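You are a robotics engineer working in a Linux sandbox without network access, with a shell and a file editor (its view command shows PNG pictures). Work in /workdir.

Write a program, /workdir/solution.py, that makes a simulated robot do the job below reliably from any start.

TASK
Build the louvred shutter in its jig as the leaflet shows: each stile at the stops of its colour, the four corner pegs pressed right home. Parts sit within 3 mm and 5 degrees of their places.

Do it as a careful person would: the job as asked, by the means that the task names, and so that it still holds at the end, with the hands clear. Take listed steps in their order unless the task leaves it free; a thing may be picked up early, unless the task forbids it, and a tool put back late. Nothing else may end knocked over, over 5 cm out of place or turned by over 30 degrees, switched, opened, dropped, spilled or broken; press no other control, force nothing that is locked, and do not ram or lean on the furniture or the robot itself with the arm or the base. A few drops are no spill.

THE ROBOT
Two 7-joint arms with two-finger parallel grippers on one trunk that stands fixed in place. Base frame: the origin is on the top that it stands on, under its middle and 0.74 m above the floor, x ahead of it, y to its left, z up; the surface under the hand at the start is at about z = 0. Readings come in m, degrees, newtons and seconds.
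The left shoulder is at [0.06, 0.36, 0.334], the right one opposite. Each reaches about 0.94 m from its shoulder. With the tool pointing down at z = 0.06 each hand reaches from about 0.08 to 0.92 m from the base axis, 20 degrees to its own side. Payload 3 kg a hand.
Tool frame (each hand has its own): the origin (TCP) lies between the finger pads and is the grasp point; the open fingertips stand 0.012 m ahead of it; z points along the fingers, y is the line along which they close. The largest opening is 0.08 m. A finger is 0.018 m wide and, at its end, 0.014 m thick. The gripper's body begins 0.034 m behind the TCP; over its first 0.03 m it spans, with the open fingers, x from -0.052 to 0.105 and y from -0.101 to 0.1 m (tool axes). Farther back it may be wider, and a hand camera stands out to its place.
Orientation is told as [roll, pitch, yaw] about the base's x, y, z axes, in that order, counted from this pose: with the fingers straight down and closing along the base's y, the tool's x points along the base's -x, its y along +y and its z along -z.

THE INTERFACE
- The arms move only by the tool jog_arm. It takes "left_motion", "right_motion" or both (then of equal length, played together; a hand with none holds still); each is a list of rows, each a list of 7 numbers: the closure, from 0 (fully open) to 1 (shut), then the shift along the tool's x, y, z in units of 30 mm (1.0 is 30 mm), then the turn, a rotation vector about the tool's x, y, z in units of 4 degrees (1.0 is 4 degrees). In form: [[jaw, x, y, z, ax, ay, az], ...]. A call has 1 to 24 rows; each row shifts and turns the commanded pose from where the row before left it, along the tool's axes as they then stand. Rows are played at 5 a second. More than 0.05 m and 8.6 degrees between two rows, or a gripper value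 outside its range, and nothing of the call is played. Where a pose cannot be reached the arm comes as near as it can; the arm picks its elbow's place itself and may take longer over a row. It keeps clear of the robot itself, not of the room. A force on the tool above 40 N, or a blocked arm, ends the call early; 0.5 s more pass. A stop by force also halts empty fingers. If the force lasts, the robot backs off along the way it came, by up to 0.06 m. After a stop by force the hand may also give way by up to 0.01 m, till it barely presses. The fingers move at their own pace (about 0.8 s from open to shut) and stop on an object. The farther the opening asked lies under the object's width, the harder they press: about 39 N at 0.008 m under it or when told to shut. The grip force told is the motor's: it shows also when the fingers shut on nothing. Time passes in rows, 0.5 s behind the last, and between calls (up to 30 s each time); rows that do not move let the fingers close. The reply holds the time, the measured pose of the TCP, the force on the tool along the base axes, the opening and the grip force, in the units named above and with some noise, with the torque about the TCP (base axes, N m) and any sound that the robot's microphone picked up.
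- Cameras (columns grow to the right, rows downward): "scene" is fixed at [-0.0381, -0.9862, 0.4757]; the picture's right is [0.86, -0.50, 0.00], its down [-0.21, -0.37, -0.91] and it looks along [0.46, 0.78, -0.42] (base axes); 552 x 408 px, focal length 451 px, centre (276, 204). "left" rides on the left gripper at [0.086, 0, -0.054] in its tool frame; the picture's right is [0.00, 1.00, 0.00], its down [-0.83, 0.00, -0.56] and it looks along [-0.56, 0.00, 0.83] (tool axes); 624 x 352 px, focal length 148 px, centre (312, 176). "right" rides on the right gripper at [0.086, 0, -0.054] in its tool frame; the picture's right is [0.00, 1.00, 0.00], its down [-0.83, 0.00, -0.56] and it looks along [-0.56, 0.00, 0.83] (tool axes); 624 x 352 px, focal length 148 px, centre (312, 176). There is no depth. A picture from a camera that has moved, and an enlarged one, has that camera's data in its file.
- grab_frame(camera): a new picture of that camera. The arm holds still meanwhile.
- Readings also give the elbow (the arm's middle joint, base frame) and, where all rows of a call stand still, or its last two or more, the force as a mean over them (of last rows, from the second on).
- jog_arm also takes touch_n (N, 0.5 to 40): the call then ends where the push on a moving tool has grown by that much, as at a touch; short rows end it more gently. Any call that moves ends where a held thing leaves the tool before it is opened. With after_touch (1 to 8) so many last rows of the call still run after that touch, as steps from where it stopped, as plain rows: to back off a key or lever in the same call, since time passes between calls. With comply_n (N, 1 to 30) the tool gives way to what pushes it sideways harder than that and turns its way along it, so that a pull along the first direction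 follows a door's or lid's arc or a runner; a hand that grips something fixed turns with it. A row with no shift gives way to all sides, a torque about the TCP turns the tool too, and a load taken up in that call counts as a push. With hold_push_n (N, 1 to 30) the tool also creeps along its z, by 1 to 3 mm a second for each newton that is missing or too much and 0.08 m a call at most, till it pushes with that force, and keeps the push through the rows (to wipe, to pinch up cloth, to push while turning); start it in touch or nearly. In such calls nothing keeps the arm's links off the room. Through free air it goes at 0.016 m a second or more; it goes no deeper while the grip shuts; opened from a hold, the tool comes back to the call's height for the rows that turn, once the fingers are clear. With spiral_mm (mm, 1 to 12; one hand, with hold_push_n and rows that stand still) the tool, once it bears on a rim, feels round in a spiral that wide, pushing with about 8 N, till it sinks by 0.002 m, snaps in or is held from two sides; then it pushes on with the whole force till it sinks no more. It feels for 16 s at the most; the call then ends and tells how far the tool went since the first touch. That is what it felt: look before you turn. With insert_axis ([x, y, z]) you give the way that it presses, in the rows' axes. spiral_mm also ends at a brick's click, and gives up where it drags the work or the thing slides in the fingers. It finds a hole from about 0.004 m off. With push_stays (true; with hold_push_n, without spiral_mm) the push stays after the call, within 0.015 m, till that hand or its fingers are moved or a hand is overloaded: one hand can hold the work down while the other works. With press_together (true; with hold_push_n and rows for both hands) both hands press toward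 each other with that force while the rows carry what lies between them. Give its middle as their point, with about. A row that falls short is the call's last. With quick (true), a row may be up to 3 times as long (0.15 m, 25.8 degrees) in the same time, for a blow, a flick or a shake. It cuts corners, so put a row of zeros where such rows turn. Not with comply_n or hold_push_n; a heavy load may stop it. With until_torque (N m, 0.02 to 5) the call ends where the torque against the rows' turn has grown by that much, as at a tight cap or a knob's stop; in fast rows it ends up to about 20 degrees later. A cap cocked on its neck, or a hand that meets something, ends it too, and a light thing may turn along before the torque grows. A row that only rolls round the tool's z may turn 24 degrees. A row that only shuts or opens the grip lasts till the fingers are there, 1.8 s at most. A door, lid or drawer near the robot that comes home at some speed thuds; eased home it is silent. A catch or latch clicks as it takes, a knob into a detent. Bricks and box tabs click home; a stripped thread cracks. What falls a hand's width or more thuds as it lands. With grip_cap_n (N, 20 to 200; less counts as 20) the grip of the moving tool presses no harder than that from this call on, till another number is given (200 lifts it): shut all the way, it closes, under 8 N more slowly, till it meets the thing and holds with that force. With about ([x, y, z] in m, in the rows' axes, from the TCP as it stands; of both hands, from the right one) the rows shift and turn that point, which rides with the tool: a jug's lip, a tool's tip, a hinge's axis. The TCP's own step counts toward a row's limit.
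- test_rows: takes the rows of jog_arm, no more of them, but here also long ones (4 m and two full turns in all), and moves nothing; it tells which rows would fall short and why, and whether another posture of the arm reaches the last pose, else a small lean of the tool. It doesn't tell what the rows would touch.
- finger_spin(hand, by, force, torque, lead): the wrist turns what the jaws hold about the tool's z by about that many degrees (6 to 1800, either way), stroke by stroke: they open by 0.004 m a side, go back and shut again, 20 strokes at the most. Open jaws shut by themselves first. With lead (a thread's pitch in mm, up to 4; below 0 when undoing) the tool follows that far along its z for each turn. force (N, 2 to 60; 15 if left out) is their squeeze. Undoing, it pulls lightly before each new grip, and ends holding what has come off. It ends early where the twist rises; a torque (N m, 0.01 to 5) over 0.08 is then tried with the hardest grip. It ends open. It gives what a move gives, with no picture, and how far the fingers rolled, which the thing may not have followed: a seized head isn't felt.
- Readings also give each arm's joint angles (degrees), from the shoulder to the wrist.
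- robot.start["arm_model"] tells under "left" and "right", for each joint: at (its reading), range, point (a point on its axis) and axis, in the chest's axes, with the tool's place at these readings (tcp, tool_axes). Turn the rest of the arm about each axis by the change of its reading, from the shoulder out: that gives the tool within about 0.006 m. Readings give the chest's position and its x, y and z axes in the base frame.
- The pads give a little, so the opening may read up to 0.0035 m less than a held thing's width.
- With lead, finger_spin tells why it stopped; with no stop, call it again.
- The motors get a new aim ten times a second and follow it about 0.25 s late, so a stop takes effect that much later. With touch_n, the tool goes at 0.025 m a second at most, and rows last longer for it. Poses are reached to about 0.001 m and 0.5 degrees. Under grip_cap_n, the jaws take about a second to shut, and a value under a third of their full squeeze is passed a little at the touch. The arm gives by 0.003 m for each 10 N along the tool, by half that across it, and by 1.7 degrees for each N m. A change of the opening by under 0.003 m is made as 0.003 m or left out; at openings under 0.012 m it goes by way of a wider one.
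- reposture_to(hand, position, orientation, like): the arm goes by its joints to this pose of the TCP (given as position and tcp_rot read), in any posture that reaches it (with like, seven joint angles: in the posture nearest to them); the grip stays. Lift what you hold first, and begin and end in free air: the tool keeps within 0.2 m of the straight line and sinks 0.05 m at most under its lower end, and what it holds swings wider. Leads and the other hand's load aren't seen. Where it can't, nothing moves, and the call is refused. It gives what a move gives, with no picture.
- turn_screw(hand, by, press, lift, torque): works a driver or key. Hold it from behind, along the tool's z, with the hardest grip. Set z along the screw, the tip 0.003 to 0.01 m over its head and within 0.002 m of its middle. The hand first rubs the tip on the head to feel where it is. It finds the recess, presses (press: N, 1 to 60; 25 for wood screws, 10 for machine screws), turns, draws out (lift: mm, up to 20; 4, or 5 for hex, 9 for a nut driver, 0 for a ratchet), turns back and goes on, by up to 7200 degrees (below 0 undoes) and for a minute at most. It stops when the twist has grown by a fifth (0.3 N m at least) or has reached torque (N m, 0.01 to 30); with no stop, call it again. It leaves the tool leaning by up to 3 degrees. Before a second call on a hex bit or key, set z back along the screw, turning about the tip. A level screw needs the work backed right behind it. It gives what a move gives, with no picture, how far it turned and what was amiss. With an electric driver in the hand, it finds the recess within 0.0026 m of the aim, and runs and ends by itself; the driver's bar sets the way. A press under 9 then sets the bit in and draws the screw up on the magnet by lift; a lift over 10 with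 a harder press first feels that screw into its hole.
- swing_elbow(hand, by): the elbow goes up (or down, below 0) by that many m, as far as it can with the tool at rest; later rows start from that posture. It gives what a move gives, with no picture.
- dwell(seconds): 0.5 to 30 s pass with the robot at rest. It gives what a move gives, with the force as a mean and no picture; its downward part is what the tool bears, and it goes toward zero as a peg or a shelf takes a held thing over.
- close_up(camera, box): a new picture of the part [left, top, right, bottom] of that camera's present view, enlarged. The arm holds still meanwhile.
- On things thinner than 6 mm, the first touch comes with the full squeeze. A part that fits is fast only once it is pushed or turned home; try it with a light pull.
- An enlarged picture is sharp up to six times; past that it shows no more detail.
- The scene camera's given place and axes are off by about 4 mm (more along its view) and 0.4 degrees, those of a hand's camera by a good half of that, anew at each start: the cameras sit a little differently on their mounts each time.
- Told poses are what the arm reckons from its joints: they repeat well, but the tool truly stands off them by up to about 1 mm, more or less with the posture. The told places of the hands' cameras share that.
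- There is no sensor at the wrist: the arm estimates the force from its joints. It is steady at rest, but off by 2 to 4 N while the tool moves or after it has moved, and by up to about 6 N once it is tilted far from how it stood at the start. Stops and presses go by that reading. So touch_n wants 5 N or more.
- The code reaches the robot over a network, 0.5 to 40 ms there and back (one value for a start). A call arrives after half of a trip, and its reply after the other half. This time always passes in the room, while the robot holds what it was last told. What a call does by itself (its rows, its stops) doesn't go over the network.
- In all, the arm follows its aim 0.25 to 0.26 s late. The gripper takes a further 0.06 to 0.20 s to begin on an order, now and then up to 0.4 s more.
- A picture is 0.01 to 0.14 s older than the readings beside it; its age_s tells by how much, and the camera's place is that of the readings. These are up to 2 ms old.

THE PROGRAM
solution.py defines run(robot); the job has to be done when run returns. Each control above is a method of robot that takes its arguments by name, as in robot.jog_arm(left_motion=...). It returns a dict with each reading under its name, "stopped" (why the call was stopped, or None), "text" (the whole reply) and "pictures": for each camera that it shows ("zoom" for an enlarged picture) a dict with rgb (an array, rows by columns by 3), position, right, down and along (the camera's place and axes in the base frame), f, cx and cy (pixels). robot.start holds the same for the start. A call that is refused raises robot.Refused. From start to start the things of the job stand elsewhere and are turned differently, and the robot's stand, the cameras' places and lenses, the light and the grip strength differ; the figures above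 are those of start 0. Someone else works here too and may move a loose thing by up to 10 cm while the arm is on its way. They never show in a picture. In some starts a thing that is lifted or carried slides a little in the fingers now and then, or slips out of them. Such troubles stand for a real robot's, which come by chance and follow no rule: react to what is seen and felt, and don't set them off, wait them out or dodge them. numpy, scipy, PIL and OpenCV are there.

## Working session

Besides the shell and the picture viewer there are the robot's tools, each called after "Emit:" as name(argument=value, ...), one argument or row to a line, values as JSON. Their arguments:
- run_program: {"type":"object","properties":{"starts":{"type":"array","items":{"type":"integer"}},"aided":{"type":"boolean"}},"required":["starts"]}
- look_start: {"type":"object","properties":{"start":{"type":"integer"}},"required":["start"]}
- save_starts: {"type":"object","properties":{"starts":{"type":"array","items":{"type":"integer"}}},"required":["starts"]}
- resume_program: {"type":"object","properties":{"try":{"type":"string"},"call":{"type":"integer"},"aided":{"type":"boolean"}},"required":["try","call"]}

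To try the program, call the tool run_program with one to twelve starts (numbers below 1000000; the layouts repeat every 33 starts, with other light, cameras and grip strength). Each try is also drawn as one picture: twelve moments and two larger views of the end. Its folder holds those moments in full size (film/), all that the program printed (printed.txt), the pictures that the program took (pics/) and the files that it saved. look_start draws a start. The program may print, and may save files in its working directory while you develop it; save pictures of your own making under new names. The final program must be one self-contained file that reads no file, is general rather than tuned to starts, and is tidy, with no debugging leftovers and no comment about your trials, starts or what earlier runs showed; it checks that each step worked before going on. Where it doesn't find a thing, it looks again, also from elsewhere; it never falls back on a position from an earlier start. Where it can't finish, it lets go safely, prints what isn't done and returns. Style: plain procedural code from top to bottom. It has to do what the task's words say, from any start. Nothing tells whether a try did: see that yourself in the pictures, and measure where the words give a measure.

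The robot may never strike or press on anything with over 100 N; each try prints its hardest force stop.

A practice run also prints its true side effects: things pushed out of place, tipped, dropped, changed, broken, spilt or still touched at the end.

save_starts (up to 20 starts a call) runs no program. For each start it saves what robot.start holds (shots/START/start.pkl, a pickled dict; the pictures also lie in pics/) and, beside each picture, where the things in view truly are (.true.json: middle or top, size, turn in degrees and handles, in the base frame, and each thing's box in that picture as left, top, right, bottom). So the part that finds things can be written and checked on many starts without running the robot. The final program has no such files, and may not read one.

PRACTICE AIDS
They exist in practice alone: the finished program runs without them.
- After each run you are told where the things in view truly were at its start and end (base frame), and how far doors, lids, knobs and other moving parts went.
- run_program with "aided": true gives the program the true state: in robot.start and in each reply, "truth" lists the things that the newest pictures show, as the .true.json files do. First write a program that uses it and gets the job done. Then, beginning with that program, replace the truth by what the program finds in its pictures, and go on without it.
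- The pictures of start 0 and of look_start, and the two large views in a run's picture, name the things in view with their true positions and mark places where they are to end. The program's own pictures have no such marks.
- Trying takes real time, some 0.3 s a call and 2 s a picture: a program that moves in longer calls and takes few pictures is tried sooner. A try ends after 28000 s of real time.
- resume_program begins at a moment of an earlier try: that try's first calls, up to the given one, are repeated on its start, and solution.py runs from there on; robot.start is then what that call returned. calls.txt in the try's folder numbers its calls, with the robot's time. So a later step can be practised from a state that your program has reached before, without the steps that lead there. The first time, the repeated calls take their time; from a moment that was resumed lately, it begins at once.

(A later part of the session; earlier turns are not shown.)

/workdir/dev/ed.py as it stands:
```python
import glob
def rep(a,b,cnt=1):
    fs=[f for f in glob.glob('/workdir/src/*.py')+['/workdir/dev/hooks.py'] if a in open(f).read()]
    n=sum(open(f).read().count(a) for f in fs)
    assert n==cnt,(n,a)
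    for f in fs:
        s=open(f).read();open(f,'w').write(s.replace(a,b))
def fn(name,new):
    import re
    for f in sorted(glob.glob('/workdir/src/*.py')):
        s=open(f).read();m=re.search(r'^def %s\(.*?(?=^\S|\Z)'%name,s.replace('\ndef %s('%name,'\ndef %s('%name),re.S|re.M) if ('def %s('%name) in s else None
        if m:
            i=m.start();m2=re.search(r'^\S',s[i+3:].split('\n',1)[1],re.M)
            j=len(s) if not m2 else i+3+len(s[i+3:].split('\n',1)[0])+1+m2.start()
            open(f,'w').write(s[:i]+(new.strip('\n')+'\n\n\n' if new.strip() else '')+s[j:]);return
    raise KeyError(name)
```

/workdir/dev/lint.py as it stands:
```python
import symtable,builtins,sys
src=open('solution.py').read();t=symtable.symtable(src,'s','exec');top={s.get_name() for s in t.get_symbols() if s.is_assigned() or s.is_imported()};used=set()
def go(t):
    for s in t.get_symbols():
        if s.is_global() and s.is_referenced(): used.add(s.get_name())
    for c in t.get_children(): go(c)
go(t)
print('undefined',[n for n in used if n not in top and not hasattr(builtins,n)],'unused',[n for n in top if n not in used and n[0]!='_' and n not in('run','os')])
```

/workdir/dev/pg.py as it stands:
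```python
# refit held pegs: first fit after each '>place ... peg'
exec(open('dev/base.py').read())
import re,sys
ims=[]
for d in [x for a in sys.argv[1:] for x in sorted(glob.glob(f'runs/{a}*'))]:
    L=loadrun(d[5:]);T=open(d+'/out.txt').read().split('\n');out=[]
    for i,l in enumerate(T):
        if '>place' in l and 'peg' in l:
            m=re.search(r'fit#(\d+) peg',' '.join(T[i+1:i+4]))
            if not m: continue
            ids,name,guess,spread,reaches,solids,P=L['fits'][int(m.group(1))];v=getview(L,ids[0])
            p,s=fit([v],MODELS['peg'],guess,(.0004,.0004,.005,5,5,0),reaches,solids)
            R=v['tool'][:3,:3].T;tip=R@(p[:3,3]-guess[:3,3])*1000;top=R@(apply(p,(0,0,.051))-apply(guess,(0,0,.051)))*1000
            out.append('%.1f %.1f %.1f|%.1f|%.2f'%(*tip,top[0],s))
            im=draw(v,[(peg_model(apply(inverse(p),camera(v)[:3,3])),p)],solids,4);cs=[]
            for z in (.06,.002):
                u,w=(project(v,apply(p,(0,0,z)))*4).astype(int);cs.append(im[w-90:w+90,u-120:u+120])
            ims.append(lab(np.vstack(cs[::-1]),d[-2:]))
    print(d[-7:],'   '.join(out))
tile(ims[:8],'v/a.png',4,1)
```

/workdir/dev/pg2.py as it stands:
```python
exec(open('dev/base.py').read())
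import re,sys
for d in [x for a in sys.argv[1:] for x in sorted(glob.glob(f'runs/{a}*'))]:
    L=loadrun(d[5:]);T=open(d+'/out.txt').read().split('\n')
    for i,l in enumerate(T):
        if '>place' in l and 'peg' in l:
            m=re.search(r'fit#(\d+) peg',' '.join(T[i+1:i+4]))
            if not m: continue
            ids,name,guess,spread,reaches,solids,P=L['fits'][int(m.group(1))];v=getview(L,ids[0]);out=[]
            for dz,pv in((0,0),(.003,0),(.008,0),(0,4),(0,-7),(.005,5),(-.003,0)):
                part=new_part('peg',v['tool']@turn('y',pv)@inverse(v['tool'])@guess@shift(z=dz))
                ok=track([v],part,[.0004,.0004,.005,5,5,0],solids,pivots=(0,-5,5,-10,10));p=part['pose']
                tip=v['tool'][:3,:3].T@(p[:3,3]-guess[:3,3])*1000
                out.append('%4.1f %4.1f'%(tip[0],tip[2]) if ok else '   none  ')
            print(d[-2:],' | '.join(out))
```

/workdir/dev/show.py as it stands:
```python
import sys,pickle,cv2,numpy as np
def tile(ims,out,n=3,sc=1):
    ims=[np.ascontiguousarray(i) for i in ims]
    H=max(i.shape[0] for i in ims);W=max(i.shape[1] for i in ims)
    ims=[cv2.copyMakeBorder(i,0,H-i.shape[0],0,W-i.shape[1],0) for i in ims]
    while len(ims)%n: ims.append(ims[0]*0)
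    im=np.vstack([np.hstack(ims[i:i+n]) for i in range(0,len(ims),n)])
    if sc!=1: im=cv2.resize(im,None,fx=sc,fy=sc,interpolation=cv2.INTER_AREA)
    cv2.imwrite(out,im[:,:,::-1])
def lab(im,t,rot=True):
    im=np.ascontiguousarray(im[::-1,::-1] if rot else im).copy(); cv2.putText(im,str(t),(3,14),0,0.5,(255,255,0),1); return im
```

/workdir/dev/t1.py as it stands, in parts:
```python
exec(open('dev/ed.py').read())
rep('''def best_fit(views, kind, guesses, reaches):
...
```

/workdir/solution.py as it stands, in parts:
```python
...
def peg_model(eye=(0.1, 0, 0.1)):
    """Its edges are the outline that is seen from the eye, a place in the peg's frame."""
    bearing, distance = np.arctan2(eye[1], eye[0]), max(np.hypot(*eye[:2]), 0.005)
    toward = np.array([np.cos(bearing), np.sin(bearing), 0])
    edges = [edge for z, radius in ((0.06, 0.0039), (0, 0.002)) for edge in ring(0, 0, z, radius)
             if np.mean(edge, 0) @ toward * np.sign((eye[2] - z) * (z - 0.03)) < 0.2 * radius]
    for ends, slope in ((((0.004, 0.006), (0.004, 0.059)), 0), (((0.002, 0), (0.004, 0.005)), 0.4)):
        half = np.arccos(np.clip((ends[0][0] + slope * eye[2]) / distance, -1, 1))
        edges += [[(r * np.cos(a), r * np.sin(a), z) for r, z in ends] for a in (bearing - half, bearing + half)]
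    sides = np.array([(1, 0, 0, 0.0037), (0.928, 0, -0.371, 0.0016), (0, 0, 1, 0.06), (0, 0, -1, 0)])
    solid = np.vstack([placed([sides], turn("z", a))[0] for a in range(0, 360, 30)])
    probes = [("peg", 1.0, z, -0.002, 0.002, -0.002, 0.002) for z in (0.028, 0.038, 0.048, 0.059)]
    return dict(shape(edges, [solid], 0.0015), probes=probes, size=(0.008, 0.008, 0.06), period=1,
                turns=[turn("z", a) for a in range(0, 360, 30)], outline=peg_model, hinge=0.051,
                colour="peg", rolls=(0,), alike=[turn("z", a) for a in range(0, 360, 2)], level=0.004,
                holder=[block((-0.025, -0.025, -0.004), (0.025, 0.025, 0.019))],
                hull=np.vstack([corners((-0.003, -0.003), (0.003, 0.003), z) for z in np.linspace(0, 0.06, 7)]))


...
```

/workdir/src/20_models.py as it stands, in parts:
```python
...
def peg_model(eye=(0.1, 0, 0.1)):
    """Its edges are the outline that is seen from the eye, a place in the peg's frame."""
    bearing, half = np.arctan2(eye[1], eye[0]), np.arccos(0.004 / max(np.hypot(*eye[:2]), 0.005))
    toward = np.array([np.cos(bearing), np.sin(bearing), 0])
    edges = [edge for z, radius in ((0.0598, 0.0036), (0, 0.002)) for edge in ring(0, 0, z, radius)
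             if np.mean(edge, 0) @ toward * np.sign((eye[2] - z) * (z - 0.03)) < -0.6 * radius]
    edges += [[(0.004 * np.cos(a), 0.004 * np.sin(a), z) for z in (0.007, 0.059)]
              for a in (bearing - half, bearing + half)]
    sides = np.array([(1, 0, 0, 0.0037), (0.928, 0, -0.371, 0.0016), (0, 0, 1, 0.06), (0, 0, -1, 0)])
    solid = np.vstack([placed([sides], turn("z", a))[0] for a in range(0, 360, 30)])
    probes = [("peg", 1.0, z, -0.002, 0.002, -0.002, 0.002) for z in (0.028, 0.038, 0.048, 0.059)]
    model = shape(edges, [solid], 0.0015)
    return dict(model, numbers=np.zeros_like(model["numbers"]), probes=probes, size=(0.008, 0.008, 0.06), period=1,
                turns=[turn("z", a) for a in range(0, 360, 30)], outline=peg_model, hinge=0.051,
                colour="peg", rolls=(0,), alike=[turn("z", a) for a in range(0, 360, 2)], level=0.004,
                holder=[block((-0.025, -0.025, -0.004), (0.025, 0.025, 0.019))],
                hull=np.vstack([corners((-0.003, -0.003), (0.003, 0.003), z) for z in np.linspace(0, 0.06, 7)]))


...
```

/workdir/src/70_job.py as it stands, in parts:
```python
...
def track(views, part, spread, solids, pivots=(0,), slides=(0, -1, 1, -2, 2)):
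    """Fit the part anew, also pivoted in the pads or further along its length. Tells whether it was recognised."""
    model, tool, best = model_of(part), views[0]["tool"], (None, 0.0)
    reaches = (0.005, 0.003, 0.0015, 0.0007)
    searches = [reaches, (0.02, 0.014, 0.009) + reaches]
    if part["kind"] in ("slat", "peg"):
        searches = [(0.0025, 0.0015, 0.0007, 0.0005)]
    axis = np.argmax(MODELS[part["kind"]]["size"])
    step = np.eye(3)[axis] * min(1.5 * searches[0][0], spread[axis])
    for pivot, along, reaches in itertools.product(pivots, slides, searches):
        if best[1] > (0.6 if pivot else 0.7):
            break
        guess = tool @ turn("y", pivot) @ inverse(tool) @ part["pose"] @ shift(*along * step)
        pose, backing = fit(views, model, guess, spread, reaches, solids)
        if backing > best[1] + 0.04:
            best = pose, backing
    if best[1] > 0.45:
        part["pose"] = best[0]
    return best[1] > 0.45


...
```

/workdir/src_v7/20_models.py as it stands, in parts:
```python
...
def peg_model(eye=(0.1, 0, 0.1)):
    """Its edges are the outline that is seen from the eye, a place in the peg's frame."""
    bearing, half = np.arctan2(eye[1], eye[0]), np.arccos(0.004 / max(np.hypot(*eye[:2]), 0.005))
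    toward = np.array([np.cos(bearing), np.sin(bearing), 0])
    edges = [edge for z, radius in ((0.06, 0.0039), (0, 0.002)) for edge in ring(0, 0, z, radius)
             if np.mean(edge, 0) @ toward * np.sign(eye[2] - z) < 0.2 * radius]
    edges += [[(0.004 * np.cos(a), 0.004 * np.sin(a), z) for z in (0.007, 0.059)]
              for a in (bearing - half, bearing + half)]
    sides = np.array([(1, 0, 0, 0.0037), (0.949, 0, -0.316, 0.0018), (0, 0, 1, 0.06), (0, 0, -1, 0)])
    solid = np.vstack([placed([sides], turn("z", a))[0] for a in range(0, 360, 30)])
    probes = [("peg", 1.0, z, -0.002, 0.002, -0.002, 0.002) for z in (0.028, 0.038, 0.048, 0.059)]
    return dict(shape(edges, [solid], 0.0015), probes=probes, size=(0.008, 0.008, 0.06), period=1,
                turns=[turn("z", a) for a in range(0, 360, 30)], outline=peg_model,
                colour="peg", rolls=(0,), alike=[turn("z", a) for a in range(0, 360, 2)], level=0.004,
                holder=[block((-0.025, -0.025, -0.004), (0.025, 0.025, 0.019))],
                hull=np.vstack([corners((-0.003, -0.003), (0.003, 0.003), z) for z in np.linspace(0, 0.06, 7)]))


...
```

```bash
cd /workdir && cat dev/base.py; cat dev/build.sh; python3 - <<'E'
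exec(open('dev/ed.py').read())
rep("((0.0598, 0.0036), (0, 0.002))","((0.06, 0.0039), (0, 0.002))")
rep("(z - 0.03)) < -0.6 * radius]","(z - 0.03)) < 0.2 * radius]")
E
python3 dev/pg.py 034; python3 dev/pg2.py 034_start4[069] 034_start5[67]
```

```text
import os;os.environ['OPENBLAS_NUM_THREADS']='1'
import cv2,numpy as np,pickle,time,json
from scipy.spatial.transform import Rotation
np.set_printoptions(precision=2,suppress=True,linewidth=170)
exec(open('dev/show.py').read())
import glob
for _f in sorted(glob.glob('src/*.py')): exec(compile(open(_f).read(),_f,'exec'))
MOUNT.update(left=np.eye(4),right=np.eye(4))
def six(T): return np.r_[T[:3,3]*1000,Rotation.from_matrix(T[:3,:3]).as_euler('xyz',degrees=True)]
def mkview(z):
    T=np.eye(4);T[:3,:3]=Rotation.from_matrix(np.c_[z['right'],z['down'],z['along']]).as_matrix();T[:3,3]=z['position']
    tool=np.eye(4);tool[:3,3],tool[:3,:3]=z['tool']
    return dict(told=T,hand=z['hand'],f=z['f'],centre=np.array([z['cx'],z['cy']])-0.5,image=cv2.GaussianBlur(z['rgb'].astype(np.float32),(0,0),0.7),tool=tool,opening=z['opening'],tag=z['tag'])
def draw(view,items,solids=(),k=1):
    im=cv2.resize(view['image'].clip(0,255).astype(np.uint8),None,fx=k,fy=k,interpolation=cv2.INTER_CUBIC)
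    for model,pose in items:
        P=apply(pose,model['points']);s=in_sight(view,P,placed(model['solids'],pose)+list(solids))
        for u,v in (project(view,P[s])+0.5)*k-0.5: cv2.circle(im,(int(u*16),int(v*16)),14,(0,255,255),-1,cv2.LINE_AA,4)
    return im
def load(s,run='006'): return [mkview(z) for z in pickle.load(open(f'runs/{run}_start{s}/log.pkl','rb'))]
def loadrun(d):
    L=pickle.load(open(glob.glob(f'runs/{d}/log.pkl')[0],'rb'))
    for n,v in L['state'].items():
        g=globals()[n]; g.clear(); (g.update if isinstance(g,dict) else g.extend)(v)
    return L
def getview(L,i): v=dict(L['views'][i]);v['image']=np.float32(cv2.imdecode(v['image'],1));return v
cd /workdir; cat src/*.py > solution.py; [ "$1" = final ] || cat dev/hooks.py $@ >> solution.py; python3 dev/lint.py
start35 -0.6 0.0 -0.0|-0.1|1.00   -0.5 0.3 -0.7|0.1|1.00   -0.9 -0.0 -0.8|-0.1|1.00   -0.4 0.1 0.1|-0.1|1.00
start40 -0.3 0.1 -0.4|-0.0|1.00   -0.3 0.0 -0.7|0.1|0.97   -0.5 -0.3 -0.9|0.2|1.00   -0.4 -0.0 -0.3|-0.0|1.00
start43 -1.0 0.2 -0.5|-0.1|0.96   1.2 0.4 -0.7|0.6|1.00   -0.9 -0.1 0.1|-0.0|0.97   -0.5 0.1 -0.7|0.1|1.00
start46 -0.5 0.1 0.2|-0.1|1.00   -0.4 -0.2 0.1|-0.1|1.00   -0.5 0.0 0.2|-0.0|0.97   -0.4 -0.2 0.6|-0.3|1.00
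start48 -0.6 -0.9 0.1|-0.1|0.98   -0.6 -0.6 -0.2|-0.0|1.00   -0.9 -0.5 -0.2|-0.1|0.96   -0.3 -0.7 -0.2|-0.0|0.98
start49 -1.1 0.3 0.0|-0.1|0.90   -0.7 0.2 0.4|-0.2|0.96   -0.9 0.1 -0.0|-0.1|0.94   -0.6 0.5 -0.4|-0.0|0.93
start54 -0.5 0.3 0.2|-0.1|1.00   -0.2 -0.0 -0.0|-0.1|0.97   -0.7 0.3 -0.2|-0.1|1.00   -0.6 0.3 -0.2|-0.1|1.00
start55 -0.8 -0.3 -0.4|-0.1|1.00   -0.4 -0.2 0.4|-0.1|1.00   -0.5 0.4 0.3|-0.0|0.97   -0.5 -0.3 0.4|-0.2|1.00
start56 -1.2 0.1 0.2|-0.1|0.94   3.0 0.4 -0.5|0.5|1.00   -0.9 -0.0 -0.1|-0.1|1.00   6.3 0.6 -0.2|-0.0|0.94   -0.3 -0.1 -0.6|-0.3|0.73   -0.8 0.2 -0.3|-0.1|1.00
start57 -0.6 -0.1 -0.2|-0.0|0.94   -0.6 0.0 -0.2|-0.0|1.00   -0.8 0.2 -0.3|-0.0|1.00   -0.1 -0.1 0.1|-0.1|0.79
start58 -0.8 0.5 -0.1|-0.1|0.96   -0.7 1.0 -0.8|0.1|0.96   -0.8 0.4 -0.2|-0.1|0.93   -0.5 0.4 -0.5|0.0|1.00
start59 -0.9 -0.0 0.1|-0.1|1.00   -0.5 -0.3 -0.3|0.0|0.96   -0.4 -0.1 0.4|-0.0|0.97   0.1 -0.3 -0.2|0.0|0.79
40 -0.3 -0.4 | -0.3 -0.4 | -0.3 -0.4 | -0.3 -0.4 | -0.3 -0.4 | -0.3 -0.4 | -0.3 -0.4
40 -0.3 -0.7 | -0.3 -0.8 | -0.3 -0.7 |  1.5 -2.8 | -5.0  4.7 | -0.3 -0.8 | -4.5  4.0
40 -0.5 -0.9 | -0.5 -1.0 | -0.6 -1.1 |  1.4  0.7 | -1.3 -1.3 |  1.5  0.6 | -0.5 -0.8
40 -0.4 -0.3 | -0.3 -0.4 | -0.4 -0.3 |  1.1  0.4 | -1.9 -1.3 |  1.1  0.3 |  1.0  0.5
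46 -0.5  0.2 | -0.5  0.2 | -0.5  0.2 | -0.5  0.2 | -3.0  3.4 | -0.5  0.2 | -0.5  0.2
46 -0.4  0.1 | -0.4  0.1 | -0.4  0.1 | -0.4  0.1 | -4.7  5.1 |  3.1 -3.8 | -0.4  0.1
46 -0.5  0.2 | -0.5  0.2 | -0.5  0.2 |  2.3 -3.3 | -0.5  0.2 | -0.4  0.2 | -0.5  0.2
46 -0.4  0.6 | -0.4  0.6 | -0.4  0.6 |  0.6  1.0 | -2.2 -0.3 |  0.7  0.9 |  0.4  1.1
49 -1.1  0.0 | -1.1  0.0 | -1.1 -0.0 | -1.1  0.0 | -1.1  0.0 | -1.1  0.0 | -1.1  0.0
49 -0.7  0.4 | -0.7  0.4 | -0.7  0.4 | -0.7  0.4 | -0.9  0.6 | -0.6  0.3 | -0.7  0.5
49 -0.9 -0.0 | -0.9 -0.0 | -0.9 -0.1 |  3.5 -5.5 | -0.9 -0.1 | -0.9 -0.0 | -3.5  3.1
49 -0.6 -0.4 | -0.6 -0.3 |  2.9 -4.0 |  2.0  0.6 | -6.3  5.7 |  1.9  0.6 | -0.6 -0.4
56 -1.2  0.2 | -1.2  0.2 | -1.2  0.2 | -1.2  0.2 | -1.3  0.2 | -1.2  0.2 | -1.2  0.2
56  3.0 -0.5 |  3.1 -0.6 |  3.1 -0.5 |  3.5 -0.3 |  3.1 -0.6 |  6.7  0.8 |  3.0 -0.5
56 -0.9 -0.1 | -0.9 -0.1 | -0.9 -0.1 | -0.8 -0.1 | -3.6 -1.0 | -0.8 -0.2 | -0.9 -0.0
56  6.3 -0.2 |  6.3 -0.2 |  6.3 -0.2 |  6.3 -0.2 |  6.3 -0.2 |  6.3 -0.2 |  4.1  2.7
56 -0.3 -0.6 | -3.2  0.2 | -3.2  0.2 | -0.3 -0.7 | -3.3  0.3 | -3.2  0.2 | -0.3 -0.6
56 -0.8 -0.3 | -0.8 -0.3 | -0.7 -0.3 |  1.6  0.8 | -2.8 -1.3 |  1.7  0.7 |  1.4  0.9
57 -0.6 -0.2 |  2.2 -3.7 |  2.2 -3.8 |  5.8 -0.4 | -0.6 -0.3 |  2.1 -3.6 | -0.6 -0.2
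57 -0.6 -0.2 | -0.6 -0.1 | -0.6 -0.1 |  3.0  0.8 | -4.8  4.7 |  3.0  0.8 | -0.6 -0.1
57 -0.8 -0.3 | -0.8 -0.3 | -0.8 -0.3 | -0.8 -0.3 | -0.8 -0.3 | -0.9 -0.3 | -0.9 -0.2
57 -0.1  0.1 | -0.5 -0.3 | -0.5 -0.2 |  2.2 -3.0 | -1.9 -1.1 |  5.9 -6.8 | -0.5 -0.2
```

```bash
cd /workdir && python3 - <<'E'
exec(open('dev/ed.py').read())
rep("if best[1] > (0.6 if pivot else 0.7):","""if best[1] > (0.92 if part["kind"] == "peg" else 0.6 if pivot else 0.7):""")
E
time python3 dev/pg2.py 034_start4[069] 034_start5[679]
```

```text
40 -0.3 -0.4 | -0.3 -0.4 | -0.3 -0.4 | -0.3 -0.4 | -0.3 -0.4 | -0.3 -0.4 | -0.3 -0.4
40 -0.3 -0.7 | -0.3 -0.8 | -0.3 -0.7 | -0.3 -0.7 | -0.3 -0.7 | -0.3 -0.8 | -0.3 -0.7
40 -0.5 -0.9 | -0.5 -1.0 | -0.6 -1.1 |  1.4  0.7 | -1.3 -1.3 |  1.5  0.6 | -0.5 -0.8
40 -0.4 -0.3 | -0.3 -0.4 | -0.4 -0.3 | -0.4 -0.3 | -0.4 -0.3 | -0.4 -0.3 | -0.4 -0.3
46 -0.5  0.2 | -0.5  0.2 | -0.5  0.2 | -0.5  0.2 | -0.5  0.2 | -0.5  0.2 | -0.5  0.2
46 -0.4  0.1 | -0.4  0.1 | -0.4  0.1 | -0.4  0.1 | -0.4  0.2 | -0.4  0.1 | -0.4  0.1
46 -0.5  0.2 | -0.5  0.2 | -0.5  0.2 | -0.5  0.2 | -0.5  0.2 | -0.4  0.2 | -0.5  0.2
46 -0.4  0.6 | -0.4  0.6 | -0.4  0.6 | -0.5  0.6 | -0.5  0.7 | -0.4  0.6 | -0.4  0.6
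49 -1.1  0.0 | -1.1  0.0 | -1.1 -0.0 | -1.1  0.0 | -1.1  0.0 | -1.1  0.0 | -1.1  0.0
49 -0.7  0.4 | -0.7  0.4 | -0.7  0.4 | -0.7  0.4 | -0.9  0.6 | -0.6  0.3 | -0.7  0.5
49 -0.9 -0.0 | -0.9 -0.0 | -0.9 -0.1 | -0.9 -0.0 | -0.9 -0.1 | -0.9 -0.0 | -0.9 -0.0
49 -0.6 -0.4 | -0.6 -0.3 | -0.6 -0.4 | -0.6 -0.4 | -0.7 -0.2 | -0.6 -0.4 | -0.6 -0.4
56 -1.2  0.2 | -1.2  0.2 | -1.2  0.2 | -1.2  0.2 | -1.3  0.2 | -1.2  0.2 | -1.2  0.2
56  3.0 -0.5 |  3.1 -0.6 |  3.1 -0.5 |  3.0 -0.5 |  3.1 -0.6 |  3.1 -0.6 |  3.0 -0.5
56 -0.9 -0.1 | -0.9 -0.1 | -0.9 -0.1 | -0.8 -0.1 | -1.1  0.1 | -0.8 -0.2 | -0.9 -0.0
56  6.3 -0.2 |  6.3 -0.2 |  6.3 -0.2 |  6.3 -0.2 |  6.3 -0.2 |  6.3 -0.2 |  6.3 -0.2
56 -3.2  0.2 | -3.2  0.2 | -3.2  0.2 | -3.2  0.2 | -3.3  0.3 | -3.2  0.2 | -3.2  0.2
56 -0.8 -0.3 | -0.8 -0.3 | -0.7 -0.3 | -0.6 -0.4 | -0.8 -0.2 | -0.8 -0.3 | -0.8 -0.3
57 -0.6 -0.2 | -0.6 -0.2 | -0.6 -0.2 | -0.6 -0.2 | -0.6 -0.3 | -0.6 -0.2 | -0.6 -0.2
57 -0.6 -0.2 | -0.6 -0.1 | -0.6 -0.1 | -0.6 -0.1 | -0.6 -0.1 | -0.6 -0.1 | -0.6 -0.1
57 -0.8 -0.3 | -0.8 -0.3 | -0.8 -0.3 | -0.8 -0.3 | -0.8 -0.3 | -0.9 -0.3 | -0.9 -0.2
57 -0.5 -0.3 | -0.5 -0.3 | -0.5 -0.2 | -0.6 -0.2 | -0.7 -0.0 | -0.5 -0.2 | -0.5 -0.2
59 -0.9  0.1 | -0.9  0.1 | -0.9  0.1 | -0.9  0.1 | -0.9  0.1 | -0.9  0.1 | -0.9  0.1
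59 -0.5 -0.3 | -0.5 -0.3 | -0.5 -0.3 | -0.5 -0.3 | -0.5 -0.3 | -0.5 -0.3 | -0.5 -0.3
59 -0.4  0.4 | -0.4  0.4 | -0.4  0.4 | -0.4  0.4 | -0.4  0.4 | -0.3  0.4 | -0.4  0.4
59 -0.6 -0.7 | -0.6 -0.7 | -0.6 -0.6 | -0.6 -0.6 | -0.6 -0.6 | -0.6 -0.6 | -0.6 -0.6
real	0m17.415s
user	0m17.141s
sys	0m0.064s
```

```bash
cd /workdir && python3 dev/pg.py 034_start56 && sh dev/build.sh && cp -r src src_v8
```

```text
start56 -1.2 0.1 0.2|-0.1|0.94   3.0 0.4 -0.5|0.5|1.00   -0.9 -0.0 -0.1|-0.1|1.00   6.3 0.6 -0.2|-0.0|0.94   -0.3 -0.1 -0.6|-0.3|0.73   -0.8 0.2 -0.3|-0.1|1.00
undefined [] unused []
```

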